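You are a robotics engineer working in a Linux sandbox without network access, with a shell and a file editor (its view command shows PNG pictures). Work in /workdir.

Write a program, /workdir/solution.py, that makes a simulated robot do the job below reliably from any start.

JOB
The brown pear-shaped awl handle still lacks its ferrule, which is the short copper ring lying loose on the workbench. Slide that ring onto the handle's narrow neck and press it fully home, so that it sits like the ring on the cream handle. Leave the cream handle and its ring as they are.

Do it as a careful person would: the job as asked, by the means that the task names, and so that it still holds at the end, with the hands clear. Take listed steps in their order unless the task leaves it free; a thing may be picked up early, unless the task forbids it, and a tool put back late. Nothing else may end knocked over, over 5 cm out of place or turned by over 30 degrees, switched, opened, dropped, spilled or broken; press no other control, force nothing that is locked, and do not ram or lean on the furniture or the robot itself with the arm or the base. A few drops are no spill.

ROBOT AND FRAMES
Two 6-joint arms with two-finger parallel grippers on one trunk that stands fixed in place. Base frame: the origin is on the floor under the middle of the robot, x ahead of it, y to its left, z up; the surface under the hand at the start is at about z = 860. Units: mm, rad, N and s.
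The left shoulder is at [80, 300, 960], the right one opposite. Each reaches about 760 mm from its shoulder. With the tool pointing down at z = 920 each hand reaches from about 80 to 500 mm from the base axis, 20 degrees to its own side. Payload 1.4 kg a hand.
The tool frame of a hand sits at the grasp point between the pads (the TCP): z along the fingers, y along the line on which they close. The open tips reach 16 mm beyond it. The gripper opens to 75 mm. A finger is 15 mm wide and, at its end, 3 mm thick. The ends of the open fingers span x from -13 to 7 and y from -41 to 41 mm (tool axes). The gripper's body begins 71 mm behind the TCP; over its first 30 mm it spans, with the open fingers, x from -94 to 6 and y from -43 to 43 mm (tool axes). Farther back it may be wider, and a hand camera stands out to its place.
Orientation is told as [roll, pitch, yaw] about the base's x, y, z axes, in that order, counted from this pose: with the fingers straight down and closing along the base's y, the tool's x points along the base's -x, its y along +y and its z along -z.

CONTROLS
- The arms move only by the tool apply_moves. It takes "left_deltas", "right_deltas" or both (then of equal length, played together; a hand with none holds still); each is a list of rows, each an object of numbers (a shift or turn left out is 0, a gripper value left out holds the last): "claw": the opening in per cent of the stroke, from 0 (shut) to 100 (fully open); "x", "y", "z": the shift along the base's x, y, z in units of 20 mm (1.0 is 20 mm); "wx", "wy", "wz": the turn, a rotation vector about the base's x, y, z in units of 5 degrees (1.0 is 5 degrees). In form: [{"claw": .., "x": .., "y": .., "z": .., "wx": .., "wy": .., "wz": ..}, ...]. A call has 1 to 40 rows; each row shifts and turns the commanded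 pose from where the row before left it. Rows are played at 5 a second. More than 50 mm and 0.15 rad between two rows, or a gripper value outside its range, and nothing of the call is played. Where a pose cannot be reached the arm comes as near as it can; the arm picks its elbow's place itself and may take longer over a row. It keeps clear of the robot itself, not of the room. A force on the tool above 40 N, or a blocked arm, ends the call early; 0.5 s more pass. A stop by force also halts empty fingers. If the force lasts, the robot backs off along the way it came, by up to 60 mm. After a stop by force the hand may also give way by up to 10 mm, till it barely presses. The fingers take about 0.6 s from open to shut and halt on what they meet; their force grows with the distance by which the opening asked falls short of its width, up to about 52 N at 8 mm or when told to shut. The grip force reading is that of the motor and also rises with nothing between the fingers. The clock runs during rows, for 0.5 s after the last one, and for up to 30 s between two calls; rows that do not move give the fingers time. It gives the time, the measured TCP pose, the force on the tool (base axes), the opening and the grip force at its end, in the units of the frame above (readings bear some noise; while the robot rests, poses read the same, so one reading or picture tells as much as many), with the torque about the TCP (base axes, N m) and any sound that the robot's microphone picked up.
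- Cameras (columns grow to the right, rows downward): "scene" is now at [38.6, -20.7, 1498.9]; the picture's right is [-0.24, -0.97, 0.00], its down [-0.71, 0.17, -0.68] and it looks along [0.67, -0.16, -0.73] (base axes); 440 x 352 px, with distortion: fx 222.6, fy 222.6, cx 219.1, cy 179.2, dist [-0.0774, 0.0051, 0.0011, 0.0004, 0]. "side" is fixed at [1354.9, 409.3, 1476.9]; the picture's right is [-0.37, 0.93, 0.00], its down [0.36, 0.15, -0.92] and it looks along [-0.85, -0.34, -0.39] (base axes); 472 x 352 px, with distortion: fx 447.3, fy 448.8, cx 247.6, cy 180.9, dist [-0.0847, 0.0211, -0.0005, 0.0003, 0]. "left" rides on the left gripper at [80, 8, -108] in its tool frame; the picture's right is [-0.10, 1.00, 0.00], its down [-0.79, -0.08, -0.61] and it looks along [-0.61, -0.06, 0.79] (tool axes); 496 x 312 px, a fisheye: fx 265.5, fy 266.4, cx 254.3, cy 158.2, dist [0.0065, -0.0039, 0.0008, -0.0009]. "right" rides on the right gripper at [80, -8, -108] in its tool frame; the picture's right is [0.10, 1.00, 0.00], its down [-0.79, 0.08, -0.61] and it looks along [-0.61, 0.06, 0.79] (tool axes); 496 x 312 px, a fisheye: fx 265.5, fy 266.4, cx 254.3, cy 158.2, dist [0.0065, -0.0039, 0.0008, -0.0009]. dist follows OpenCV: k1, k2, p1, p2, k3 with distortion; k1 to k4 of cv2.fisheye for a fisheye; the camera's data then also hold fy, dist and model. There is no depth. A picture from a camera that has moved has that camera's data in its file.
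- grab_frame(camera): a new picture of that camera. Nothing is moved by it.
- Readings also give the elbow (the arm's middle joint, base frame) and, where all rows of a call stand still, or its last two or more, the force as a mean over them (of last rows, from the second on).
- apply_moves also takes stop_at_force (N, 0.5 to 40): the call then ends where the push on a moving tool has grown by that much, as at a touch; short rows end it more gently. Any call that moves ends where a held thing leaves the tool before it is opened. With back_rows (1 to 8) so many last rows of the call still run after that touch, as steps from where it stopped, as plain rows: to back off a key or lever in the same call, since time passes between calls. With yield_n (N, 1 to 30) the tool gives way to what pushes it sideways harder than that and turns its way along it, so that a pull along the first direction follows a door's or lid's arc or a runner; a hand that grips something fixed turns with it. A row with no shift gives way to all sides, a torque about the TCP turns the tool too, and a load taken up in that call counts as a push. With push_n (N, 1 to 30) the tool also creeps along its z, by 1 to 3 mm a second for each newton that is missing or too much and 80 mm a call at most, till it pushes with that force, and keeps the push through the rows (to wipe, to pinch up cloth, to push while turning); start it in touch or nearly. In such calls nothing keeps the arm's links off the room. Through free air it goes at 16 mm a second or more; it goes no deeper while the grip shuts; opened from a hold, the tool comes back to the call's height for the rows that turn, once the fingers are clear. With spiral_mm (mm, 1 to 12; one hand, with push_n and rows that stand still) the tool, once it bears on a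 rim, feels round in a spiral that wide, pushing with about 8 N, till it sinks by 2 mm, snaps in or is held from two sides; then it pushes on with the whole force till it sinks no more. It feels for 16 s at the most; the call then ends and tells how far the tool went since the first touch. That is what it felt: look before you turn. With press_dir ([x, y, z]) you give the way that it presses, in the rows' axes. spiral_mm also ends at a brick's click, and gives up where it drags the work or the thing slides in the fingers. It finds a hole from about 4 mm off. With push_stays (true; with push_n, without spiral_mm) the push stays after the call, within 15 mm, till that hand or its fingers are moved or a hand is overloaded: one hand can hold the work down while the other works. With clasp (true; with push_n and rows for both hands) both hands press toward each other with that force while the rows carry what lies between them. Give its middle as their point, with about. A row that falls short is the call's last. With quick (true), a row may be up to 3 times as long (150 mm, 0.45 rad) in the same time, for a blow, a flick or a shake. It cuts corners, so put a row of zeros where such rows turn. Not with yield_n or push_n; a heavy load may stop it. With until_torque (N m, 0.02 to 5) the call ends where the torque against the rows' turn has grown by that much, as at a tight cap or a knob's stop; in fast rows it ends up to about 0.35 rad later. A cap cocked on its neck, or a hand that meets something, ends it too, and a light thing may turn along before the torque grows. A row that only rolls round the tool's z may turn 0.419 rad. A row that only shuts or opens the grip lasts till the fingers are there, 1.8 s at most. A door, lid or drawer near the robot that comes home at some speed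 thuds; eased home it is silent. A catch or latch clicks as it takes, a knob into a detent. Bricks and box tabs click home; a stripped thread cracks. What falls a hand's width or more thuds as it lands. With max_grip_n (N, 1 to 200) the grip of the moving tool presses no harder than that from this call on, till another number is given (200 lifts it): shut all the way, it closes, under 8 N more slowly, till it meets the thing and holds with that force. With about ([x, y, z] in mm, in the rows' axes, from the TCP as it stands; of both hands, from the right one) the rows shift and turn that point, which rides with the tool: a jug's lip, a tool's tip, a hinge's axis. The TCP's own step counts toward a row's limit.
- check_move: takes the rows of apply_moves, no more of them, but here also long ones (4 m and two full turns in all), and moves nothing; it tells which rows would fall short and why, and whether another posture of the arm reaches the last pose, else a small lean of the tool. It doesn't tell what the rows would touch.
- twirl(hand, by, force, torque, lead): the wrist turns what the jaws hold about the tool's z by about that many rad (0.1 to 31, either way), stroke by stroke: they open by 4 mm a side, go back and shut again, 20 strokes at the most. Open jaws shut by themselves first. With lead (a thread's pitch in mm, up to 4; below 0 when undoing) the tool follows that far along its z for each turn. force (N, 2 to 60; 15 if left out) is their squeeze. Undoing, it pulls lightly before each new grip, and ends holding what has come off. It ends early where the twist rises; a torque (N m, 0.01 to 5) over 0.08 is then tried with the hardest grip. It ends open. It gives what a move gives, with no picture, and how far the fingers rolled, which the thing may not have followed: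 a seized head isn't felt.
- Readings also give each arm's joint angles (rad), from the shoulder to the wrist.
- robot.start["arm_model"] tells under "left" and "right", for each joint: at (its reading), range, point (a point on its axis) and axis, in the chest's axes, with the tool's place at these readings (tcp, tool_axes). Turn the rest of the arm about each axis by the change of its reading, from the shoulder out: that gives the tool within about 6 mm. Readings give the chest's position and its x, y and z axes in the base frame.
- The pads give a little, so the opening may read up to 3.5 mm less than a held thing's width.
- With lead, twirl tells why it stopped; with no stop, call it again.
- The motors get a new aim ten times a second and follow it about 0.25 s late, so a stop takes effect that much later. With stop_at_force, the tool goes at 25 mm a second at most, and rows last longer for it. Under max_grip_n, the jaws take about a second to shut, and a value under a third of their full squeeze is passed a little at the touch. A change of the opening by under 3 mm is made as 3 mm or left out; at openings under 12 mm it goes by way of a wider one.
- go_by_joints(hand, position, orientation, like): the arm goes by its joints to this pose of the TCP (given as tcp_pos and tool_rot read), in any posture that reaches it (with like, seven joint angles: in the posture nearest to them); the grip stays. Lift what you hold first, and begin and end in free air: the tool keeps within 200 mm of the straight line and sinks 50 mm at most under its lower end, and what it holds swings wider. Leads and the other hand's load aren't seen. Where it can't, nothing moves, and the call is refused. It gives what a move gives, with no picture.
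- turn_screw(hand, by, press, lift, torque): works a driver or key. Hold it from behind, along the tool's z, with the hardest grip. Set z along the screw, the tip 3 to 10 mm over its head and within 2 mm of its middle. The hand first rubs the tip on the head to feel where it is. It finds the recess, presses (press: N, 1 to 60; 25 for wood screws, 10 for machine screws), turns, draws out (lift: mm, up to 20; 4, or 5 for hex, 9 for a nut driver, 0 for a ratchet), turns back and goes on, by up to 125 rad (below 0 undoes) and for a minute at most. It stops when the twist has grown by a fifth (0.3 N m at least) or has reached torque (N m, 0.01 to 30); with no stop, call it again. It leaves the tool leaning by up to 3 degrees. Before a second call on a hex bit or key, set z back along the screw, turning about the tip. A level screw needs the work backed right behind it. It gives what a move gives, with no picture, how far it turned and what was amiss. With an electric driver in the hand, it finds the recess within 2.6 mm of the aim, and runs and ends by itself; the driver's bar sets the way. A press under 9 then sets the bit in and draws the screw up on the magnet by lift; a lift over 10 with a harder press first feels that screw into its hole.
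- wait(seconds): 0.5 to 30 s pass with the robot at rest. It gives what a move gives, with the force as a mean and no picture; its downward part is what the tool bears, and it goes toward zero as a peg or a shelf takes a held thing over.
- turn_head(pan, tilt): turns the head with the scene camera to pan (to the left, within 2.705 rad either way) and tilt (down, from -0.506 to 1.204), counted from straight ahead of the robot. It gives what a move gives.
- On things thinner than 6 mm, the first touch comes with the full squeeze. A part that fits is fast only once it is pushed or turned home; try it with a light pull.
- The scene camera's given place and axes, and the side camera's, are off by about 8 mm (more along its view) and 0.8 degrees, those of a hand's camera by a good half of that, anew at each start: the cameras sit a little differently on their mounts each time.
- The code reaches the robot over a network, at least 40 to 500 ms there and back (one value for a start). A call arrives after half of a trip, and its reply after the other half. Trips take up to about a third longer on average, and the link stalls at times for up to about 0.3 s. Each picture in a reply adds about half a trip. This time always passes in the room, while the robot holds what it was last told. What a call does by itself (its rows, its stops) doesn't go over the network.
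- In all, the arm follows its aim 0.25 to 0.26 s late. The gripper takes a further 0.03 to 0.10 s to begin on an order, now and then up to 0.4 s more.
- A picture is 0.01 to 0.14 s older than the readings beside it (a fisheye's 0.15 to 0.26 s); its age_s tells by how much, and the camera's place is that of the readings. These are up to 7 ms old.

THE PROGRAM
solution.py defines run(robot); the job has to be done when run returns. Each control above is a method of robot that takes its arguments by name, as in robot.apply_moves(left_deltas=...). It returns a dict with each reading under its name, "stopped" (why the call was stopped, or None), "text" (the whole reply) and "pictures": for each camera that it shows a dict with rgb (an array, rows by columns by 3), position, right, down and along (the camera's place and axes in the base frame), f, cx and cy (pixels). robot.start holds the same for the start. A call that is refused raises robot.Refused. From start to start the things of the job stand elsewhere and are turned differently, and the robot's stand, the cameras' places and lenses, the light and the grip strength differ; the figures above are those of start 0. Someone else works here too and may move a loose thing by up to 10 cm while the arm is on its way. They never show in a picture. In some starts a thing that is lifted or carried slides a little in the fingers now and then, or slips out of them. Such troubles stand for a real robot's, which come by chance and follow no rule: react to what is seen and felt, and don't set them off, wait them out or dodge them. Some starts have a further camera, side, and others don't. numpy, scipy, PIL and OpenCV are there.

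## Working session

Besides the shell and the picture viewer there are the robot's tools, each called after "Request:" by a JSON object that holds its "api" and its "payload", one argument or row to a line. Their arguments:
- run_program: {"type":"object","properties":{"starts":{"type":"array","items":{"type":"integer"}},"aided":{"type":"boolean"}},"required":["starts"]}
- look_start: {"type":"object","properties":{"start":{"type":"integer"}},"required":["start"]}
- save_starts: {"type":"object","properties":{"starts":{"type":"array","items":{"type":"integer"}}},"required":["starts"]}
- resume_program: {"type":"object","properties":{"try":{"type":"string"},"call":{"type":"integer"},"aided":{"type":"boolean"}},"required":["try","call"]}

Start 0 reads:
t: 0.0
left_tcp_pos: [398.0, 299.7, 886.6]
left_tool_rot: [0.007, -0.004, -0.011]
left_wrist_force: [-0.1, 0.0, -0.1]
left_moment: [-0.05, -0.05, 0.01]
left_grip_width: 75.0
left_finger_force: 0.1
left_joint angles: [0.005, 0.464, 0.0, 1.623, 1.051, 1.578, -0.005]
left_elbow: [198.1, 299.0, 1196.0]
right_tcp_pos: [397.4, -300.7, 885.6]
right_tool_rot: [0.007, -0.003, 0.003]
right_wrist_force: [0.0, 0.5, 0.7]
right_moment: [0.02, 0.04, 0.04]
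right_grip_width: 75.0
right_finger_force: 0.0
right_joint angles: [-0.005, 0.464, 0.0, 1.628, 1.045, 1.564, -0.007]
right_elbow: [198.2, -301.0, 1195.9]
chest position: [-0.0, 0.1, 959.8]
chest axes: [[1.0, 0.0, 0.0], [0.0, 1.0, 0.0], [0.0, 0.0, 1.0]]
head pan, tilt: [-0.239, 0.817]
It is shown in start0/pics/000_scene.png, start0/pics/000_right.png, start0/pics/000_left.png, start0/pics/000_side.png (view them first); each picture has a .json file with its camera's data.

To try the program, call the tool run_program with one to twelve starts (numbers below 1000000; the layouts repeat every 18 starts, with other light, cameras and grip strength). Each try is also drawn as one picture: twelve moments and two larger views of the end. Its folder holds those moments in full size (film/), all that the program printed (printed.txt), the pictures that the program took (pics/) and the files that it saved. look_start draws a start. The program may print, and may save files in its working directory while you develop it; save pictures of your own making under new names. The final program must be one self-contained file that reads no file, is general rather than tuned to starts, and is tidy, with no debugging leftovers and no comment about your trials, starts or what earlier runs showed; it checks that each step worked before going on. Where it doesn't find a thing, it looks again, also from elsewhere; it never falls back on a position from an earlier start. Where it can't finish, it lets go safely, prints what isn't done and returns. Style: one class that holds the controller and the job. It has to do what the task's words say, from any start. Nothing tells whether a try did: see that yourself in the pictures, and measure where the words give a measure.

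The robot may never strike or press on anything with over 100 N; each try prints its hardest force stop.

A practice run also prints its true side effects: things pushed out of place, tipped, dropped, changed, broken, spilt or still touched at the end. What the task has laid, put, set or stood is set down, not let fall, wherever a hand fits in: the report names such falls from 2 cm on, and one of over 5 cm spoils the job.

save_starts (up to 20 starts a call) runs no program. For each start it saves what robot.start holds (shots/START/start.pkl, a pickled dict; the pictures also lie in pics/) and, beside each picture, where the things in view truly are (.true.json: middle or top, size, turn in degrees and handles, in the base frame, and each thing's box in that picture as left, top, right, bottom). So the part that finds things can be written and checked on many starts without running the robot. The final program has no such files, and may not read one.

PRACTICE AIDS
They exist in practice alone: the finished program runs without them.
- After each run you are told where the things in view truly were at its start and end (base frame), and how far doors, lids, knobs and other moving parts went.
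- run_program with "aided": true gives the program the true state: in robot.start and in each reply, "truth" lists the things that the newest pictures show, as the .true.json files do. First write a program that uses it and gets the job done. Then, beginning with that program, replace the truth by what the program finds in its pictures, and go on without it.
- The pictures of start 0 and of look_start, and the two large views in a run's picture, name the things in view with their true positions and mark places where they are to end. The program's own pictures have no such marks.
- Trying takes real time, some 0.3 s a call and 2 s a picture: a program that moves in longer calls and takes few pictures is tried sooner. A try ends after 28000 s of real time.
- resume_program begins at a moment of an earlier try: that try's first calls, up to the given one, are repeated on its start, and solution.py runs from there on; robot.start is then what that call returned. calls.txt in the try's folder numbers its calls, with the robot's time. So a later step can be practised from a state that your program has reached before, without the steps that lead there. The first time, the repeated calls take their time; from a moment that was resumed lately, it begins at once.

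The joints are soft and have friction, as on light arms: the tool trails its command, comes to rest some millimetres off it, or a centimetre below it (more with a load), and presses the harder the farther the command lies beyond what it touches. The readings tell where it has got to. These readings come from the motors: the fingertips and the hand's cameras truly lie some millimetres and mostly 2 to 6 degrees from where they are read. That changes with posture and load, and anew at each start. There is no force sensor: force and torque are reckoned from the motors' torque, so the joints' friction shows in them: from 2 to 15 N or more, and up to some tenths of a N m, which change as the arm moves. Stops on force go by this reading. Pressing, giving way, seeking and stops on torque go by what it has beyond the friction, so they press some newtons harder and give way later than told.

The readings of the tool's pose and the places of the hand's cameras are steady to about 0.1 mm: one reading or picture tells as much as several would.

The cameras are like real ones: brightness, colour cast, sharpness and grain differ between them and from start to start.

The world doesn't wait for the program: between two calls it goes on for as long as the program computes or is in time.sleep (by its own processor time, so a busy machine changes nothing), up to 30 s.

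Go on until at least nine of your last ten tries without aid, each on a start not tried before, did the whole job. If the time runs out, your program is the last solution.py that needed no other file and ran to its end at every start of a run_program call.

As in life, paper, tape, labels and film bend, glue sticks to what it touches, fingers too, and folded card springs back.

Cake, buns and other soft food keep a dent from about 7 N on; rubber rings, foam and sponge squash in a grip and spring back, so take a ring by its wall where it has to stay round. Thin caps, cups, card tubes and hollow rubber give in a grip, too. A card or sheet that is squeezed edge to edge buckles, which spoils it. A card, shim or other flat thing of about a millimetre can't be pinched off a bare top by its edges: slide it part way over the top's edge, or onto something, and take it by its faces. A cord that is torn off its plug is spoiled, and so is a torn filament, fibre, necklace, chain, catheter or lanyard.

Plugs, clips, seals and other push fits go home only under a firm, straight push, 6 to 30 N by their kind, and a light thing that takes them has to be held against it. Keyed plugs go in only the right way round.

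```bash
cd /workdir; ls -laR . | head -50; cat start0/pics/*.json; nproc; free -g; python3 -V
```

```text
.:
total 16
drwxr-xr-x  4 agent agent 4096 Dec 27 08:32 .
drwxr-xr-x 22 root  root  4096 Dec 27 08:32 ..
drwxr-xr-x  2 agent agent 4096 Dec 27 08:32 pics
drwxr-xr-x  3 agent agent 4096 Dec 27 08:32 start0

./pics:
total 8
drwxr-xr-x 2 agent agent 4096 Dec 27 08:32 .
drwxr-xr-x 4 agent agent 4096 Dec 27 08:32 ..

./start0:
total 12
drwxr-xr-x 3 agent agent 4096 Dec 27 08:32 .
drwxr-xr-x 4 agent agent 4096 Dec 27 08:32 ..
drwxr-xr-x 2 agent agent 4096 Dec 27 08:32 pics

./start0/pics:
total 956
drwxr-xr-x 2 agent agent   4096 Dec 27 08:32 .
drwxr-xr-x 3 agent agent   4096 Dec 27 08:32 ..
-rw-r--r-- 1 agent agent    272 Jan  1  1970 000_left.json
-rw-r--r-- 1 agent agent 228780 Jan  1  1970 000_left.png
-rw-r--r-- 1 agent agent    273 Jan  1  1970 000_right.json
-rw-r--r-- 1 agent agent 225422 Jan  1  1970 000_right.png
-rw-r--r-- 1 agent agent    274 Jan  1  1970 000_scene.json
-rw-r--r-- 1 agent agent 248902 Jan  1  1970 000_scene.png
-rw-r--r-- 1 agent agent    274 Jan  1  1970 000_side.json
-rw-r--r-- 1 agent agent 243724 Jan  1  1970 000_side.png
{"position": [318.2, 308.9, 993.7], "right": [0.1067, 0.9942, 0.0083], "down": [0.7839, -0.0892, 0.6146], "along": [0.6117, -0.059, -0.7889], "f": 265.5, "cx": 254.3, "cy": 158.2, "fy": 266.4, "dist": [0.0065, -0.0039, 0.0008, -0.0009], "model": "fisheye", "age_s": 0.246}{"position": [318.0, -309.4, 993.0], "right": [-0.1008, 0.9949, 0.0078], "down": [0.7847, 0.0747, 0.6153], "along": [0.6115, 0.0682, -0.7883], "f": 265.5, "cx": 254.3, "cy": 158.2, "fy": 266.4, "dist": [0.0065, -0.0039, 0.0008, -0.0009], "model": "fisheye", "age_s": 0.253}{"position": [38.6, -20.7, 1498.9], "right": [-0.2377, -0.9713, 0.0], "down": [-0.7079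, 0.1732, -0.6847], "along": [0.6651, -0.1627, -0.7288], "f": 222.6, "cx": 219.1, "cy": 179.2, "fy": 222.6, "dist": [-0.0774, 0.0051, 0.0011, 0.0004, 0], "model": "radial", "age_s": 0.026}{"position": [1354.9, 409.3, 1476.9], "right": [-0.373, 0.9278, 0.0], "down": [0.3647, 0.1466, -0.9195], "along": [-0.8531, -0.343, -0.3931], "f": 447.3, "cx": 247.6, "cy": 180.9, "fy": 448.8, "dist": [-0.0847, 0.0211, -0.0005, 0.0003, 0], "model": "radial", "age_s": 0.053}2
               total        used        free      shared  buff/cache   available
Mem:               3           0           3           0           0           3
Swap:              0           0           0
Python 3.13.15
```

View /workdir/start0/pics/000_scene.png

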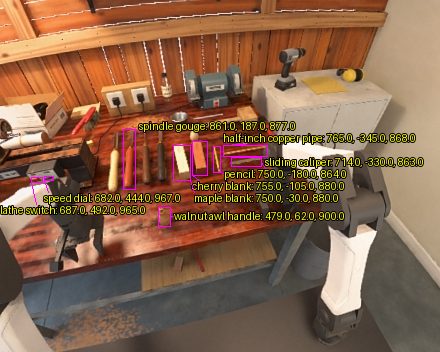

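View /workdir/start0/pics/000_right.png

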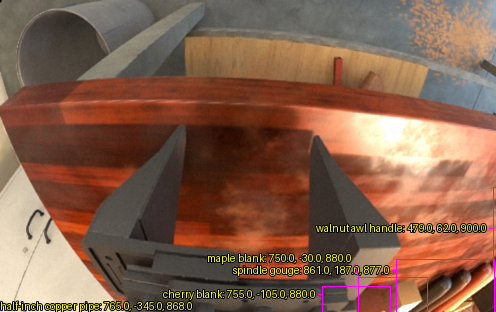

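View /workdir/start0/pics/000_left.png

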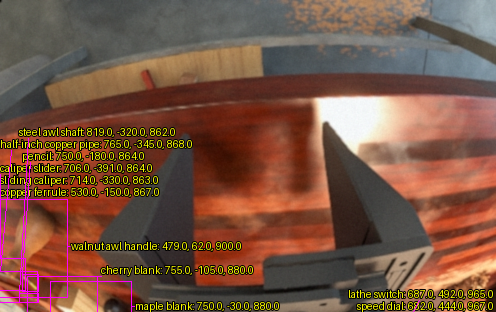

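View /workdir/start0/pics/000_side.png

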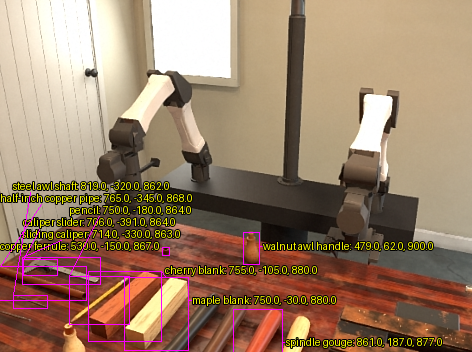

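Request:
{"api": "save_starts", "payload": {
  "starts": [0,1,2,3,4,5,6,7,8,9,10,11,12,13,14,15,16,17]
}}

```text
shots/0: start.pkl, pics/000_scene.true.json, pics/000_right.true.json, pics/000_left.true.json, pics/000_side.true.json
shots/1: start.pkl, pics/000_scene.true.json, pics/000_right.true.json, pics/000_left.true.json, pics/000_side.true.json
shots/2: start.pkl, pics/000_scene.true.json, pics/000_right.true.json, pics/000_left.true.json, pics/000_side.true.json
shots/3: start.pkl, pics/000_scene.true.json, pics/000_right.true.json, pics/000_left.true.json, pics/000_side.true.json
shots/4: start.pkl, pics/000_scene.true.json, pics/000_right.true.json, pics/000_left.true.json, pics/000_side.true.json
shots/5: start.pkl, pics/000_scene.true.json, pics/000_right.true.json, pics/000_left.true.json, pics/000_side.true.json
shots/6: start.pkl, pics/000_scene.true.json, pics/000_right.true.json, pics/000_left.true.json, pics/000_side.true.json
shots/7: start.pkl, pics/000_scene.true.json, pics/000_right.true.json, pics/000_left.true.json, pics/000_side.true.json
shots/8: start.pkl, pics/000_scene.true.json, pics/000_right.true.json, pics/000_left.true.json, pics/000_side.true.json
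shots/9: start.pkl, pics/000_scene.true.json, pics/000_right.true.json, pics/000_left.true.json, pics/000_side.true.json
shots/10: start.pkl, pics/000_scene.true.json, pics/000_right.true.json, pics/000_left.true.json, pics/000_side.true.json
shots/11: start.pkl, pics/000_scene.true.json, pics/000_right.true.json, pics/000_left.true.json, pics/000_side.true.json
shots/12: start.pkl, pics/000_scene.true.json, pics/000_right.true.json, pics/000_left.true.json, pics/000_side.true.json
shots/13: start.pkl, pics/000_scene.true.json, pics/000_right.true.json, pics/000_left.true.json, pics/000_side.true.json
shots/14: start.pkl, pics/000_scene.true.json, pics/000_right.true.json, pics/000_left.true.json, pics/000_side.true.json
shots/15: start.pkl, pics/000_scene.true.json, pics/000_right.true.json, pics/000_left.true.json, pics/000_side.true.json
shots/16: start.pkl, pics/000_scene.true.json, pics/000_right.true.json, pics/000_left.true.json, pics/000_side.true.json
shots/17: start.pkl, pics/000_scene.true.json, pics/000_right.true.json, pics/000_left.true.json, pics/000_side.true.json
```

```bash
cd /workdir; ls -R shots/0; for f in shots/0/pics/*.true.json; do echo $f; cat $f; echo; done; python3 -c "
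import pickle
s=pickle.load(open('shots/0/start.pkl','rb'))
for k,v in s.items():
    if k=='pictures':
        for c,p in v.items(): print(c,{a:(b if a!='rgb' else b.shape) for a,b in p.items()})
    else: print(k,':',v)
"; pip list 2>/dev/null
```

```text
shots/0:
pics
start.pkl

shots/0/pics:
000_left.json
000_left.png
000_left.true.json
000_right.json
000_right.png
000_right.true.json
000_scene.json
000_scene.png
000_scene.true.json
000_side.json
000_side.png
000_side.true.json
shots/0/pics/000_left.true.json
{"time_s": 0.0, "things": [{"name": "walnut awl handle", "centre": [479.0, 62.0, 900.0], "size": [39.0, 39.0, 80.0], "yaw": 128.0, "tilt": 0, "foot_top_z": [860.0, 940.0], "box": [-8, 199, 67, 297]}, {"name": "copper ferrule", "centre": [530.0, -150.0, 867.0], "size": [17.0, 16.0, 14.0], "yaw": -90.0, "tilt": 0, "foot_top_z": [860.0, 874.0], "box": [-22, 224, -9, 241]}, {"name": "sliding caliper", "centre": [714.0, -330.0, 863.0], "size": [200.0, 68.0, 5.0], "yaw": 90.0, "tilt": 0, "foot_top_z": [860.0, 865.0], "box": [-25, 258, 25, 290]}, {"name": "caliper slider", "centre": [706.0, -391.0, 864.0], "handles": [[714.0, -374.0, 870.0]], "moves": "slides", "axis": [0.0, 1.0, 0.0], "now": -0.0, "shut_open": [0.0, 120.0], "box": [-21, 261, -3, 278]}, {"name": "speed dial", "centre": [682.0, 444.0, 967.0], "handles": [[679.0, 444.0, 967.0]], "moves": "turns", "axis": [1.0, 0.0, 0.0], "pivot": [695.0, 444.0, 967.0], "now": 0.0, "shut_open": [0.0, 270.0], "box": [373, 354, 407, 384]}, {"name": "lathe switch", "centre": [687.0, 492.0, 965.0], "handles": [[676.0, 492.0, 962.0]], "moves": "turns", "axis": [0.0, 1.0, 0.0], "pivot": [694.0, 492.0, 967.0], "now": -16.0, "shut_open": [-16.0, 16.0], "box": [397, 341, 441, 380]}, {"name": "pencil", "centre": [750.0, -180.0, 864.0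], "size": [172.0, 8.0, 8.0], "yaw": -5.0, "tilt": 0, "foot_top_z": [860.0, 868.0], "box": [22, 274, 38, 291]}, {"name": "half-inch copper pipe", "centre": [765.0, -345.0, 868.0], "size": [260.0, 17.0, 16.0], "yaw": -89.0, "tilt": 0, "foot_top_z": [860.0, 876.0], "box": [-15, 271, 37, 302]}, {"name": "cherry blank", "centre": [755.0, -105.0, 880.0], "size": [174.0, 40.0, 40.0], "yaw": -3.0, "tilt": 0, "foot_top_z": [860.0, 900.0], "box": [27, 276, 97, 338]}, {"name": "steel awl shaft", "centre": [819.0, -320.0, 862.0], "size": [4.0, 4.0, 100.0], "yaw": 0.0, "tilt": 90, "foot_top_z": [859.0, 864.0], "box": [19, 293, 38, 302]}, {"name": "spindle gouge", "centre": [861.0, 187.0, 877.0], "size": [399.0, 34.0, 34.0], "yaw": -1.0, "tilt": 0, "foot_top_z": [860.0, 894.0], "handles": [[800.0, 188.0, 877.0]]}, {"name": "maple blank", "centre": [750.0, -30.0, 880.0], "size": [174.0, 40.0, 40.0], "yaw": 2.0, "tilt": 0, "foot_top_z": [860.0, 900.0], "box": [50, 281, 131, 346]}]}
shots/0/pics/000_right.true.json
{"time_s": 0.0, "things": [{"name": "walnut awl handle", "centre": [479.0, 62.0, 900.0], "size": [39.0, 39.0, 80.0], "yaw": 128.0, "tilt": 0, "foot_top_z": [860.0, 940.0], "box": [493, 187, 549, 265]}, {"name": "copper ferrule", "centre": [530.0, -150.0, 867.0], "size": [17.0, 16.0, 14.0], "yaw": -90.0, "tilt": 0, "foot_top_z": [860.0, 874.0]}, {"name": "sliding caliper", "centre": [714.0, -330.0, 863.0], "size": [200.0, 68.0, 5.0], "yaw": 90.0, "tilt": 0, "foot_top_z": [860.0, 865.0]}, {"name": "caliper slider", "centre": [706.0, -391.0, 864.0], "handles": [[714.0, -374.0, 870.0]], "moves": "slides", "axis": [0.0, 1.0, 0.0], "now": -0.0, "shut_open": [0.0, 120.0]}, {"name": "speed dial", "centre": [682.0, 444.0, 967.0], "handles": [[679.0, 444.0, 967.0]], "moves": "turns", "axis":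 [1.0, 0.0, 0.0], "pivot": [695.0, 444.0, 967.0], "now": 0.0, "shut_open": [0.0, 270.0]}, {"name": "lathe switch", "centre": [687.0, 492.0, 965.0], "handles": [[676.0, 492.0, 962.0]], "moves": "turns", "axis": [0.0, 1.0, 0.0], "pivot": [694.0, 492.0, 967.0], "now": -16.0, "shut_open": [-16.0, 16.0]}, {"name": "pencil", "centre": [750.0, -180.0, 864.0], "size": [172.0, 8.0, 8.0], "yaw": -5.0, "tilt": 0, "foot_top_z": [860.0, 868.0]}, {"name": "half-inch copper pipe", "centre": [765.0, -345.0, 868.0], "size": [260.0, 17.0, 16.0], "yaw": -89.0, "tilt": 0, "foot_top_z": [860.0, 876.0], "box": [132, 313, 146, 322]}, {"name": "cherry blank", "centre": [755.0, -105.0, 880.0], "size": [174.0, 40.0, 40.0], "yaw": -3.0, "tilt": 0, "foot_top_z": [860.0, 900.0], "box": [322, 286, 390, 343]}, {"name": "steel awl shaft", "centre": [819.0, -320.0, 862.0], "size": [4.0, 4.0, 100.0], "yaw": 0.0, "tilt": 90, "foot_top_z": [859.0, 864.0]}, {"name": "spindle gouge", "centre": [861.0, 187.0, 877.0], "size": [399.0, 34.0, 34.0], "yaw": -1.0, "tilt": 0, "foot_top_z": [860.0, 894.0], "handles": [[800.0, 188.0, 877.0]], "box": [396, 259, 494, 334]}, {"name": "maple blank", "centre": [750.0, -30.0, 880.0], "size": [174.0, 40.0, 40.0], "yaw": 2.0, "tilt": 0, "foot_top_z": [860.0, 900.0], "box": [358, 277, 427, 337]}]}
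shots/0/pics/000_scene.true.json
{"time_s": 0.0, "things": [{"name": "walnut awl handle", "centre": [479.0, 62.0, 900.0], "size": [39.0, 39.0, 80.0], "yaw": 128.0, "tilt": 0, "foot_top_z": [860.0, 940.0], "box": [158, 207, 170, 226]}, {"name": "copper ferrule", "centre": [530.0, -150.0, 867.0], "size": [17.0, 16.0, 14.0], "yaw": -90.0, "tilt": 0, "foot_top_z": [860.0, 874.0]}, {"name": "sliding caliper", "centre": [714.0, -330.0, 863.0], "size": [200.0, 68.0, 5.0], "yaw": 90.0, "tilt": 0, "foot_top_z": [860.0, 865.0], "box": [231, 157, 261, 166]}, {"name": "caliper slider", "centre": [706.0, -391.0, 864.0], "handles": [[714.0, -374.0, 870.0]], "moves": "slides", "axis": [0.0, 1.0, 0.0], "now": -0.0, "shut_open": [0.0, 120.0]}, {"name": "speed dial", "centre": [682.0, 444.0, 967.0], "handles": [[679.0, 444.0, 967.0]], "moves": "turns", "axis": [1.0, 0.0, 0.0], "pivot": [695.0, 444.0, 967.0], "now": 0.0, "shut_open": [0.0, 270.0], "box": [44, 176, 53, 180]}, {"name": "lathe switch", "centre": [687.0, 492.0, 965.0], "handles": [[676.0, 492.0, 962.0]], "moves": "turns", "axis": [0.0, 1.0, 0.0], "pivot": [694.0, 492.0, 967.0], "now": -16.0, "shut_open": [-16.0, 16.0], "box": [31, 177, 42, 182]}, {"name": "pencil", "centre": [750.0, -180.0, 864.0], "size": [172.0, 8.0, 8.0], "yaw": -5.0, "tilt": 0, "foot_top_z": [860.0, 868.0], "box": [213, 146, 220, 172]}, {"name": "half-inch copper pipe", "centre": [765.0, -345.0, 868.0], "size": [260.0, 17.0, 16.0], "yaw": -89.0, "tilt": 0, "foot_top_z": [860.0, 876.0], "box": [223, 145, 267, 156]}, {"name": "cherry blank", "centre": [755.0, -105.0, 880.0], "size": [174.0, 40.0, 40.0], "yaw": -3.0, "tilt": 0, "foot_top_z": [860.0, 900.0], "box": [192, 141, 207, 175]}, {"name": "steel awl shaft", "centre": [819.0, -320.0, 862.0], "size": [4.0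, 4.0, 100.0], "yaw": 0.0, "tilt": 90, "foot_top_z": [859.0, 864.0]}, {"name": "spindle gouge", "centre": [861.0, 187.0, 877.0], "size": [399.0, 34.0, 34.0], "yaw": -1.0, "tilt": 0, "foot_top_z": [860.0, 894.0], "handles": [[800.0, 188.0, 877.0]], "box": [123, 129, 135, 189]}, {"name": "maple blank", "centre": [750.0, -30.0, 880.0], "size": [174.0, 40.0, 40.0], "yaw": 2.0, "tilt": 0, "foot_top_z": [860.0, 900.0], "box": [173, 145, 190, 180]}]}
shots/0/pics/000_side.true.json
{"time_s": 0.0, "things": [{"name": "walnut awl handle", "centre": [479.0, 62.0, 900.0], "size": [39.0, 39.0, 80.0], "yaw": 128.0, "tilt": 0, "foot_top_z": [860.0, 940.0], "box": [243, 232, 259, 264]}, {"name": "copper ferrule", "centre": [530.0, -150.0, 867.0], "size": [17.0, 16.0, 14.0], "yaw": -90.0, "tilt": 0, "foot_top_z": [860.0, 874.0], "box": [162, 247, 169, 255]}, {"name": "sliding caliper", "centre": [714.0, -330.0, 863.0], "size": [200.0, 68.0, 5.0], "yaw": 90.0, "tilt": 0, "foot_top_z": [860.0, 865.0], "box": [22, 257, 100, 284]}, {"name": "caliper slider", "centre": [706.0, -391.0, 864.0], "handles": [[714.0, -374.0, 870.0]], "moves": "slides", "axis": [0.0, 1.0, 0.0], "now": -0.0, "shut_open": [0.0, 120.0], "box": [23, 259, 57, 275]}, {"name": "speed dial", "centre": [682.0, 444.0, 967.0], "handles": [[679.0, 444.0, 967.0]], "moves": "turns", "axis": [1.0, 0.0, 0.0], "pivot": [695.0, 444.0, 967.0], "now": 0.0, "shut_open": [0.0, 270.0]}, {"name": "lathe switch", "centre": [687.0, 492.0, 965.0], "handles": [[676.0, 492.0, 962.0]], "moves": "turns", "axis": [0.0, 1.0, 0.0], "pivot": [694.0, 492.0, 967.0], "now": -16.0, "shut_open": [-16.0, 16.0]}, {"name": "pencil", "centre": [750.0, -180.0, 864.0], "size": [172.0, 8.0, 8.0], "yaw": -5.0, "tilt": 0, "foot_top_z": [860.0, 868.0], "box": [69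, 276, 129, 324]}, {"name": "half-inch copper pipe", "centre": [765.0, -345.0, 868.0], "size": [260.0, 17.0, 16.0], "yaw": -89.0, "tilt": 0, "foot_top_z": [860.0, 876.0], "box": [-3, 266, 86, 300]}, {"name": "cherry blank", "centre": [755.0, -105.0, 880.0], "size": [174.0, 40.0, 40.0], "yaw": -3.0, "tilt": 0, "foot_top_z": [860.0, 900.0], "box": [88, 271, 161, 341]}, {"name": "steel awl shaft", "centre": [819.0, -320.0, 862.0], "size": [4.0, 4.0, 100.0], "yaw": 0.0, "tilt": 90, "foot_top_z": [859.0, 864.0], "box": [13, 295, 47, 308]}, {"name": "spindle gouge", "centre": [861.0, 187.0, 877.0], "size": [399.0, 34.0, 34.0], "yaw": -1.0, "tilt": 0, "foot_top_z": [860.0, 894.0], "handles": [[800.0, 188.0, 877.0]], "box": [233, 309, 282, 371]}, {"name": "maple blank", "centre": [750.0, -30.0, 880.0], "size": [174.0, 40.0, 40.0], "yaw": 2.0, "tilt": 0, "foot_top_z": [860.0, 900.0], "box": [124, 277, 188, 350]}]}
stopped : None
text : t: 0.0
left_tcp_pos: [398.0, 299.7, 886.6]
left_tool_rot: [0.007, -0.004, -0.011]
left_wrist_force: [-0.1, 0.0, -0.1]
left_moment: [-0.05, -0.05, 0.01]
left_grip_width: 75.0
left_finger_force: 0.1
left_joint angles: [0.005, 0.464, 0.0, 1.623, 1.051, 1.578, -0.005]
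left_elbow: [198.1, 299.0, 1196.0]
right_tcp_pos: [397.4, -300.7, 885.6]
right_tool_rot: [0.007, -0.003, 0.003]
right_wrist_force: [0.0, 0.5, 0.7]
right_moment: [0.02, 0.04, 0.04]
right_grip_width: 75.0
right_finger_force: 0.0
right_joint angles: [-0.005, 0.464, 0.0, 1.628, 1.045, 1.564, -0.007]
right_elbow: [198.2, -301.0, 1195.9]
chest position: [-0.0, 0.1, 959.8]
chest axes: [[1.0, 0.0, 0.0], [0.0, 1.0, 0.0], [0.0, 0.0, 1.0]]
head pan, tilt: [-0.239, 0.817]
t : 0.0
left_tcp_pos : [398.0, 299.7, 886.6]
left_tool_rot : [0.007, -0.004, -0.011]
left_wrist_force : [-0.1, 0.0, -0.1]
left_moment : [-0.05, -0.05, 0.01]
left_grip_width : 75.0
left_finger_force : 0.1
left_joint angles : [0.005, 0.464, 0.0, 1.623, 1.051, 1.578, -0.005]
left_elbow : [198.1, 299.0, 1196.0]
right_tcp_pos : [397.4, -300.7, 885.6]
right_tool_rot : [0.007, -0.003, 0.003]
right_wrist_force : [0.0, 0.5, 0.7]
right_moment : [0.02, 0.04, 0.04]
right_grip_width : 75.0
right_finger_force : 0.0
right_joint angles : [-0.005, 0.464, 0.0, 1.628, 1.045, 1.564, -0.007]
right_elbow : [198.2, -301.0, 1195.9]
chest position : [-0.0, 0.1, 959.8]
chest axes : [[1.0, 0.0, 0.0], [0.0, 1.0, 0.0], [0.0, 0.0, 1.0]]
head pan, tilt : [-0.239, 0.817]
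scene {'position': array([  38.6,  -20.7, 1498.9]), 'right': array([-0.2377, -0.9713,  0.    ]), 'down': array([-0.7079,  0.1732, -0.6847]), 'along': array([ 0.6651, -0.1627, -0.7288]), 'f': 222.6, 'cx': 219.1, 'cy': 179.2, 'fy': 222.6, 'dist': array([-0.0774,  0.0051,  0.0011,  0.0004,  0.    ]), 'model': 'radial', 'age_s': 0.026, 'rgb': (352, 440, 3)}
right {'position': array([ 318. , -309.4,  993. ]), 'right': array([-0.1008,  0.9949,  0.0078]), 'down': array([0.7847, 0.0747, 0.6153]), 'along': array([ 0.6115,  0.0682, -0.7883]), 'f': 265.5, 'cx': 254.3, 'cy': 158.2, 'fy': 266.4, 'dist': array([ 0.0065, -0.0039,  0.0008, -0.0009]), 'model': 'fisheye', 'age_s': 0.253, 'rgb': (312, 496, 3)}
left {'position': array([318.2, 308.9, 993.7]), 'right': array([0.1067, 0.9942, 0.0083]), 'down': array([ 0.7839, -0.0892,  0.6146]), 'along': array([ 0.6117, -0.059 , -0.7889]), 'f': 265.5, 'cx': 254.3, 'cy': 158.2, 'fy': 266.4, 'dist': array([ 0.0065, -0.0039,  0.0008, -0.0009]), 'model': 'fisheye', 'age_s': 0.246, 'rgb': (312, 496, 3)}
side {'position': array([1354.9,  409.3, 1476.9]), 'right': array([-0.373 ,  0.9278,  0.    ]), 'down': array([ 0.3647,  0.1466, -0.9195]), 'along': array([-0.8531, -0.343 , -0.3931]), 'f': 447.3, 'cx': 247.6, 'cy': 180.9, 'fy': 448.8, 'dist': array([-0.0847,  0.0211, -0.0005,  0.0003,  0.    ]), 'model': 'radial', 'age_s': 0.053, 'rgb': (352, 472, 3)}
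arm_model : {'left': {'at': [0.00506, 0.46443, 0.0, 1.62298, 1.04999, 1.57778, -0.00489], 'range': [[-2.58309, 3.01942], [-1.53589, 2.05949], [0.0, 0.0], [0.03491, 3.05433], [-1.53589, 1.53589], [0.03491, 3.10669], [-2.05949, 2.05949]], 'point': [[60.0, 300.0, -40.9], [80.0, 299.9, 0.0], [80.0, 299.9, 0.0], [198.2, 299.3, 236.0], [440.9, 298.1, 167.2], [480.7, 297.9, 93.3], [441.4, 298.3, 57.9]], 'axis': [[0.0, 0.0, -1.0], [0.005, 1.0, 0.0], [0.0, 0.0, 0.0], [0.005, 1.0, 0.0], [0.005, 1.0, 0.0], [1.0, -0.005, 0.0041], [-0.0041, -0.0069, 1.0]], 'slides': [False, False, False, False, False, False, False], 'tcp': [397.9, 299.7, -73.3], 'tool_axes': [[-0.9999, 0.0098, -0.0041], [0.0098, 0.9999, 0.0069], [0.0041, 0.0069, -1.0]]}, 'right': {'at': [-0.00471, 0.46461, 0.0, 1.62769, 1.04598, 1.56364, -0.00768], 'range': [[-2.58309, 3.01942], [-1.53589, 2.05949], [0.0, 0.0], [0.03491, 3.05433], [-1.53589, 1.53589], [0.03491, 3.10669], [-2.05949, 2.05949]], 'point': [[60.0, -300.0, -40.9], [80.0, -300.1, 0.0], [80.0, -300.1, 0.0], [198.3, -300.6, 236.0], [440.6, -301.7, 166.0], [480.3, -302.0, 92.1], [441.0, -301.5, 56.7]], 'axis': [[0.0, 0.0, 1.0], [0.0047, 1.0, 0.0], [0.0, 0.0, 0.0], [0.0047, 1.0, 0.0], [0.0047, 1.0, 0.0], [-1.0, 0.0047, -0.0033], [0.0033, 0.0072, -1.0]], 'slides': [False, False, False, False, False, False, False], 'tcp': [397.4, -300.7, -74.5], 'tool_axes': [[-1.0, -0.0029, -0.0034], [-0.003, 1.0, 0.0071], [0.0033, 0.0072, -1.0]]}}
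```

```bash
cd /workdir; cat > tools_truth.py <<'E'
import json,glob,pickle,sys
import numpy as np
for s in range(18):
    th={}
    for f in glob.glob(f'shots/{s}/pics/*.true.json'):
        for t in json.load(open(f))['things']:
            th.setdefault(t['name'],t)
    st=pickle.load(open(f'shots/{s}/start.pkl','rb'))
    print(s, list(st['pictures']), st['left_tcp_pos'], st['right_tcp_pos'], st['head pan, tilt'])
    for n,t in th.items():
        if 'handle' in n or 'ferrule' in n or s==1: print('   ',n,t['centre'],t.get('size'),t.get('yaw'),t.get('tilt'),t.get('foot_top_z'))
E
python3 tools_truth.py
python3 -c "
from PIL import Image
for k in range(3):
    W=Image.new('RGB',(440*3,352*2))
    for i in range(6):
        W.paste(Image.open(f'shots/{k*6+i}/pics/000_scene.png'),(440*(i%3),352*(i//3)))
    W.save(f'pics/scene{k}.png')
"; python3 -c "import cv2,scipy,numpy;print(cv2.__version__,scipy.__version__,numpy.__version__)"; python3 -c "import torch"; python3 -c "import sklearn"; python3 -c "import matplotlib"; python3 -c "import mujoco"; which gcc g++
```

```text
0 ['scene', 'right', 'left', 'side'] [398.0, 299.7, 886.6] [397.4, -300.7, 885.6] [-0.239, 0.817]
    walnut awl handle [479.0, 62.0, 900.0] [39.0, 39.0, 80.0] 128.0 0 [860.0, 940.0]
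    copper ferrule [530.0, -150.0, 867.0] [17.0, 16.0, 14.0] -90.0 0 [860.0, 874.0]
1 ['scene', 'right', 'left', 'side'] [394.0, 300.3, 892.2] [399.0, -302.9, 885.0] [0.038, 0.731]
    walnut awl handle [639.0, 102.0, 900.0] [39.0, 39.0, 80.0] -87.0 0 [860.0, 940.0]
    caliper slider [505.0, -351.0, 864.0] None None None None
    sliding caliper [554.0, -314.0, 863.0] [200.0, 68.0, 5.0] 45.0 0 [860.0, 865.0]
    half-inch copper pipe [580.0, -361.0, 868.0] [260.0, 17.0, 16.0] -134.0 0 [860.0, 876.0]
    copper ferrule [552.0, -57.0, 867.0] [17.0, 16.0, 14.0] -135.0 0 [860.0, 874.0]
    pencil [686.0, -233.0, 864.0] [172.0, 8.0, 8.0] -50.0 0 [860.0, 868.0]
    steel awl shaft [672.0, -417.0, 862.0] [4.0, 4.0, 100.0] 140.0 90 [859.0, 864.0]
    paint brush [583.0, -548.0, 868.0] [220.0, 51.0, 17.0] -45.0 0 [860.0, 877.0]
    cherry blank [742.0, -184.0, 880.0] [174.0, 40.0, 40.0] -48.0 0 [860.0, 900.0]
    wooden mallet [781.0, -477.0, 890.0] [307.0, 115.0, 61.0] -135.0 0 [860.0, 921.0]
    maple blank [792.0, -127.0, 880.0] [174.0, 40.0, 40.0] -43.0 0 [860.0, 900.0]
    maple awl handle [849.0, -297.0, 900.0] [39.0, 39.0, 80.0] -135.0 0 [860.0, 940.0]
2 ['scene', 'right', 'left', 'side'] [398.1, 299.3, 886.3] [397.1, -299.7, 885.3] [0.182, 0.908]
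    walnut awl handle [551.0, 2.0, 900.0] [39.0, 39.0, 80.0] 29.0 0 [860.0, 940.0]
    copper ferrule [587.0, -92.0, 867.0] [17.0, 16.0, 14.0] -135.0 0 [860.0, 874.0]
3 ['scene', 'right', 'left', 'side'] [395.1, 297.4, 888.4] [395.1, -302.2, 884.2] [0.171, 0.831]
    walnut awl handle [514.0, 151.0, 900.0] [39.0, 39.0, 80.0] -40.0 0 [860.0, 940.0]
    copper ferrule [630.0, -50.0, 867.0] [17.0, 16.0, 14.0] -90.0 0 [860.0, 874.0]
4 ['scene', 'right', 'left', 'side'] [397.1, 297.8, 887.3] [394.6, -300.2, 885.9] [-0.072, 0.869]
    walnut awl handle [548.0, 126.0, 900.0] [39.0, 39.0, 80.0] -52.0 0 [860.0, 940.0]
    copper ferrule [480.0, -100.0, 867.0] [17.0, 16.0, 14.0] -90.0 0 [860.0, 874.0]
5 ['scene', 'right', 'left', 'side'] [397.3, 301.0, 887.3] [400.0, -297.4, 886.2] [0.333, 0.595]
    walnut awl handle [635.0, 175.0, 900.0] [39.0, 39.0, 80.0] 60.0 0 [860.0, 940.0]
    copper ferrule [552.0, 14.0, 867.0] [17.0, 16.0, 14.0] -135.0 0 [860.0, 874.0]
6 ['scene', 'right', 'left', 'side'] [397.2, 300.3, 886.6] [398.6, -299.7, 885.4] [-0.239, 0.997]
    walnut awl handle [527.0, 64.0, 900.0] [39.0, 39.0, 80.0] 6.0 0 [860.0, 940.0]
    copper ferrule [552.0, -57.0, 867.0] [17.0, 16.0, 14.0] -135.0 0 [860.0, 874.0]
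7 ['scene', 'right', 'left', 'side'] [397.7, 302.4, 885.9] [397.0, -301.5, 884.8] [0.25, 0.972]
    walnut awl handle [470.0, 42.0, 900.0] [39.0, 39.0, 80.0] 167.0 0 [860.0, 940.0]
    copper ferrule [430.0, -50.0, 867.0] [17.0, 16.0, 14.0] -90.0 0 [860.0, 874.0]
8 ['scene', 'right', 'left', 'side'] [396.9, 300.8, 886.6] [398.1, -299.0, 885.3] [-0.002, 0.967]
    walnut awl handle [675.0, -12.0, 900.0] [39.0, 39.0, 80.0] 101.0 0 [860.0, 940.0]
    copper ferrule [552.0, -57.0, 867.0] [17.0, 16.0, 14.0] -135.0 0 [860.0, 874.0]
9 ['scene', 'right', 'left', 'side'] [398.2, 298.8, 886.4] [394.3, -303.5, 884.7] [-0.045, 0.688]
    walnut awl handle [693.0, 38.0, 900.0] [39.0, 39.0, 80.0] -147.0 0 [860.0, 940.0]
    copper ferrule [587.0, -21.0, 867.0] [17.0, 16.0, 14.0] -135.0 0 [860.0, 874.0]
10 ['scene', 'right', 'left', 'side'] [393.9, 299.8, 889.8] [398.2, -301.0, 885.8] [0.182, 0.745]
    walnut awl handle [489.0, 62.0, 900.0] [39.0, 39.0, 80.0] 56.0 0 [860.0, 940.0]
    copper ferrule [530.0, -50.0, 867.0] [17.0, 16.0, 14.0] -90.0 0 [860.0, 874.0]
11 ['scene', 'right', 'left', 'side'] [393.4, 302.0, 889.6] [397.2, -302.8, 884.8] [-0.124, 0.705]
    walnut awl handle [559.0, 28.0, 900.0] [39.0, 39.0, 80.0] -124.0 0 [860.0, 940.0]
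    copper ferrule [552.0, -57.0, 867.0] [17.0, 16.0, 14.0] -135.0 0 [860.0, 874.0]
12 ['scene', 'right', 'left', 'side'] [399.3, 297.1, 885.8] [397.6, -302.4, 885.1] [-0.342, 0.965]
    walnut awl handle [566.0, 60.0, 900.0] [39.0, 39.0, 80.0] 26.0 0 [860.0, 940.0]
    copper ferrule [480.0, -200.0, 867.0] [17.0, 16.0, 14.0] -90.0 0 [860.0, 874.0]
13 ['scene', 'right', 'left', 'side'] [397.7, 300.7, 886.6] [397.9, -301.0, 884.8] [0.023, 0.728]
    walnut awl handle [675.0, -44.0, 900.0] [39.0, 39.0, 80.0] 58.0 0 [860.0, 940.0]
    copper ferrule [552.0, -57.0, 867.0] [17.0, 16.0, 14.0] -135.0 0 [860.0, 874.0]
14 ['scene', 'right', 'left', 'side'] [396.6, 297.1, 886.6] [398.9, -303.1, 885.5] [-0.044, 0.771]
    walnut awl handle [605.0, 35.0, 900.0] [39.0, 39.0, 80.0] 153.0 0 [860.0, 940.0]
    copper ferrule [552.0, -57.0, 867.0] [17.0, 16.0, 14.0] -135.0 0 [860.0, 874.0]
    maple awl handle [849.0, -297.0, 900.0] [39.0, 39.0, 80.0] -135.0 0 [860.0, 940.0]
15 ['scene', 'right', 'left', 'side'] [396.6, 303.3, 886.8] [399.8, -300.6, 886.3] [-0.222, 0.726]
    walnut awl handle [617.0, -24.0, 900.0] [39.0, 39.0, 80.0] -131.0 0 [860.0, 940.0]
    copper ferrule [552.0, -57.0, 867.0] [17.0, 16.0, 14.0] -135.0 0 [860.0, 874.0]
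    maple awl handle [849.0, -297.0, 900.0] [39.0, 39.0, 80.0] -135.0 0 [860.0, 940.0]
16 ['scene', 'right', 'left', 'side'] [398.1, 297.3, 886.7] [397.8, -297.1, 885.6] [0.414, 0.993]
    walnut awl handle [679.0, 173.0, 900.0] [39.0, 39.0, 80.0] 53.0 0 [860.0, 940.0]
    copper ferrule [587.0, -21.0, 867.0] [17.0, 16.0, 14.0] -135.0 0 [860.0, 874.0]
17 ['scene', 'right', 'left', 'side'] [397.1, 302.7, 886.1] [397.2, -301.3, 884.9] [0.103, 0.944]
    walnut awl handle [678.0, 141.0, 900.0] [39.0, 39.0, 80.0] 32.0 0 [860.0, 940.0]
    copper ferrule [552.0, 14.0, 867.0] [17.0, 16.0, 14.0] -135.0 0 [860.0, 874.0]
4.12.0 1.16.1 2.3.5Traceback (most recent call last):
  File "<string>", line 1, in <module>
    import torch
ModuleNotFoundError: No module named 'torch'
Traceback (most recent call last):
  File "<string>", line 1, in <module>
    import sklearn
ModuleNotFoundError: No module named 'sklearn'
Traceback (most recent call last):
  File "<string>", line 1, in <module>
    import matplotlib
ModuleNotFoundError: No module named 'matplotlib'
which: no gcc in (/usr/local/sbin:/usr/local/bin:/usr/sbin:/usr/bin:/sbin:/bin)
which: no g++ in (/usr/local/sbin:/usr/local/bin:/usr/sbin:/usr/bin:/sbin:/bin)
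```

View /workdir/pics/scene0.png

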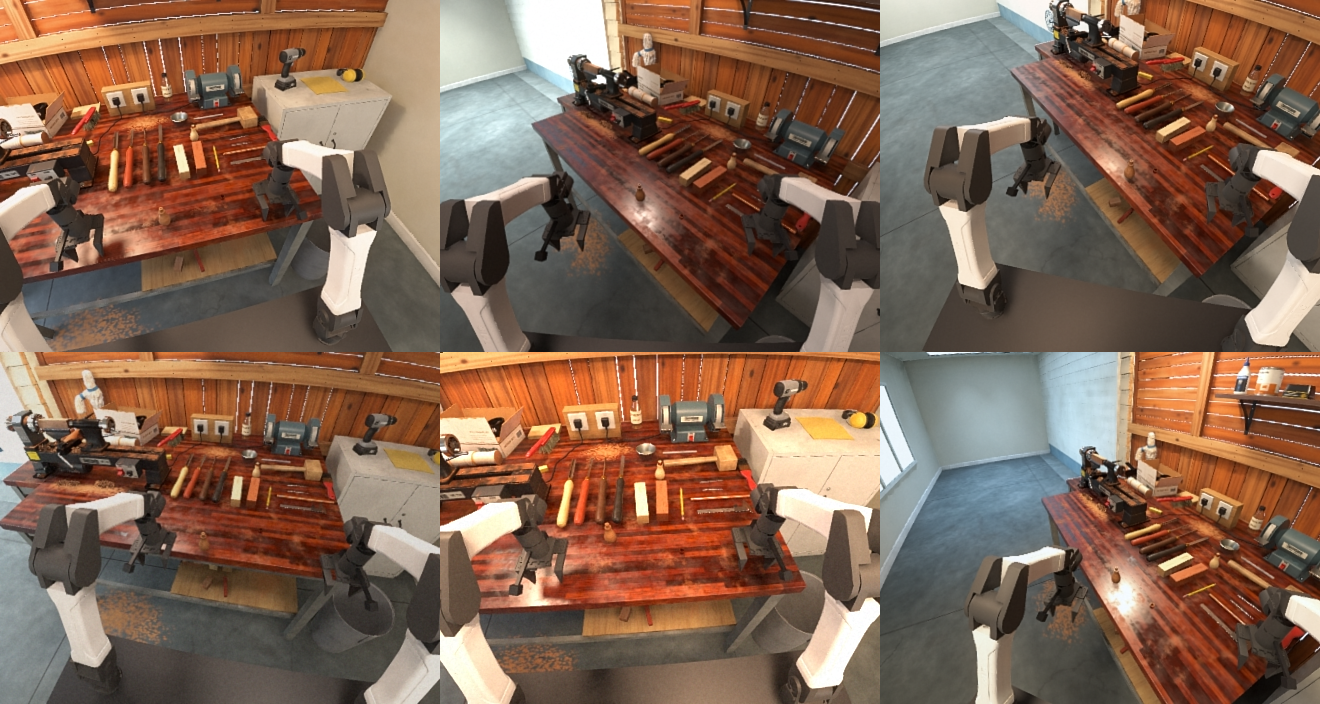

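View /workdir/pics/scene1.png

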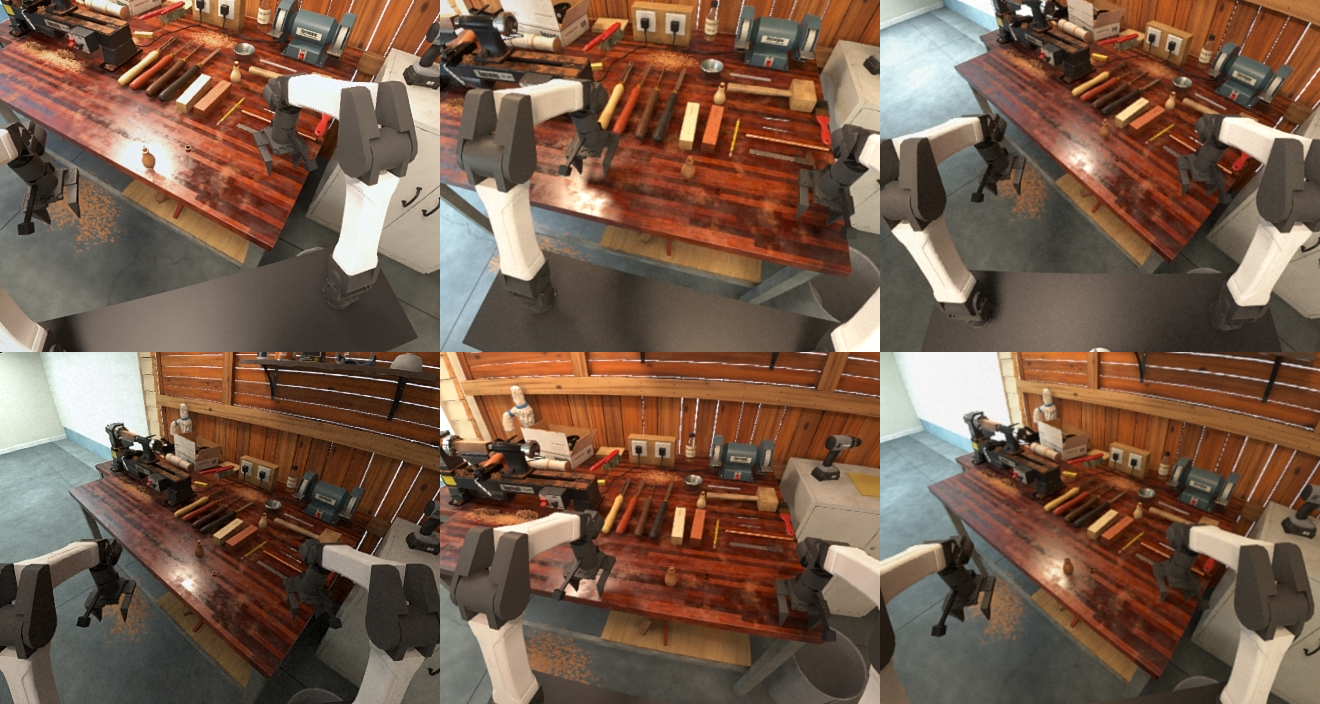

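View /workdir/pics/scene2.png

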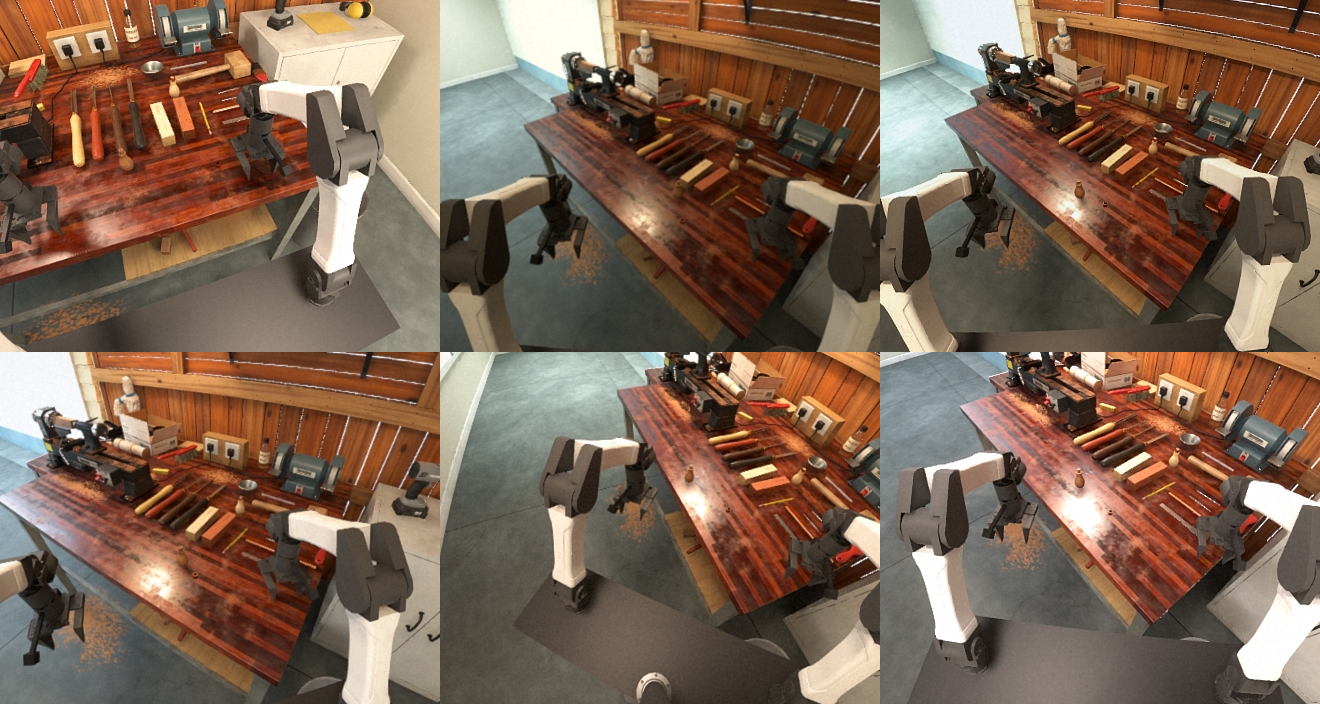

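```bash
cd /workdir; cat > common.py <<'E'
import json,glob,pickle,sys
import numpy as np, cv2
from PIL import Image, ImageDraw
def load(s): return pickle.load(open(f'/workdir/shots/{s}/start.pkl','rb'))
def truth(s):
    th={}
    for f in glob.glob(f'/workdir/shots/{s}/pics/*.true.json'):
        for t in json.load(open(f))['things']:
            th.setdefault(t['name'],t)
    return th
def project(p,P):
    P=np.asarray(P,float)
    d=P-np.asarray(p['position'])
    x=d@np.asarray(p['right']);y=d@np.asarray(p['down']);z=d@np.asarray(p['along'])
    k=p['dist']
    if p['model']=='fisheye':
        r=np.hypot(x,y)+1e-12; t=np.arctan2(r,z); td=t*(1+k[0]*t**2+k[1]*t**4+k[2]*t**6+k[3]*t**8)
        u=x/r*td; v=y/r*td
    else:
        a=x/z;b=y/z;r2=a*a+b*b;g=1+k[0]*r2+k[1]*r2*r2+k[4]*r2**3
        u=a*g+2*k[2]*a*b+k[3]*(r2+2*a*a); v=b*g+k[2]*(r2+2*b*b)+2*k[3]*a*b
    return np.stack([p['cx']+p['f']*u,p['cy']+p['fy']*v],-1)
def crop(img,c,h,z):
    M=np.array([[z,0,z*(h-c[0])],[0,z,z*(h-c[1])]],float)
    return cv2.warpAffine(img,M,(int(2*h*z),int(2*h*z)),flags=cv2.INTER_CUBIC)
def sheet(ims,n,path):
    h=max(i.shape[0] for i in ims);w=max(i.shape[1] for i in ims)
    W=np.zeros((h*((len(ims)+n-1)//n),w*n,3),np.uint8)
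    for k,i in enumerate(ims):
        if i.ndim==2:i=np.stack([i]*3,-1)
        W[h*(k//n):h*(k//n)+i.shape[0],w*(k%n):w*(k%n)+i.shape[1]]=i
    Image.fromarray(W).save(path)
def loadpic(path):
    p=json.load(open(path.replace('.png','.json')))
    for k in ('position','right','down','along','dist'): p[k]=np.array(p[k],float)
    p['rgb']=np.array(Image.open(path).convert('RGB'))
    return p
E
python3 -c "
from common import *
ims=[]
for s in range(18):
    st=load(s);t=truth(s)
    for cam,h,z in(('scene',20,4),('side',25,3.2)):
        p=st['pictures'][cam]
        for n in('walnut awl handle','copper ferrule'):
            ims.append(crop(p['rgb'],project(p,t[n]['centre']),h,z))
sheet(ims,8,'pics/crops.png')
"
```

```text
(no output)
```

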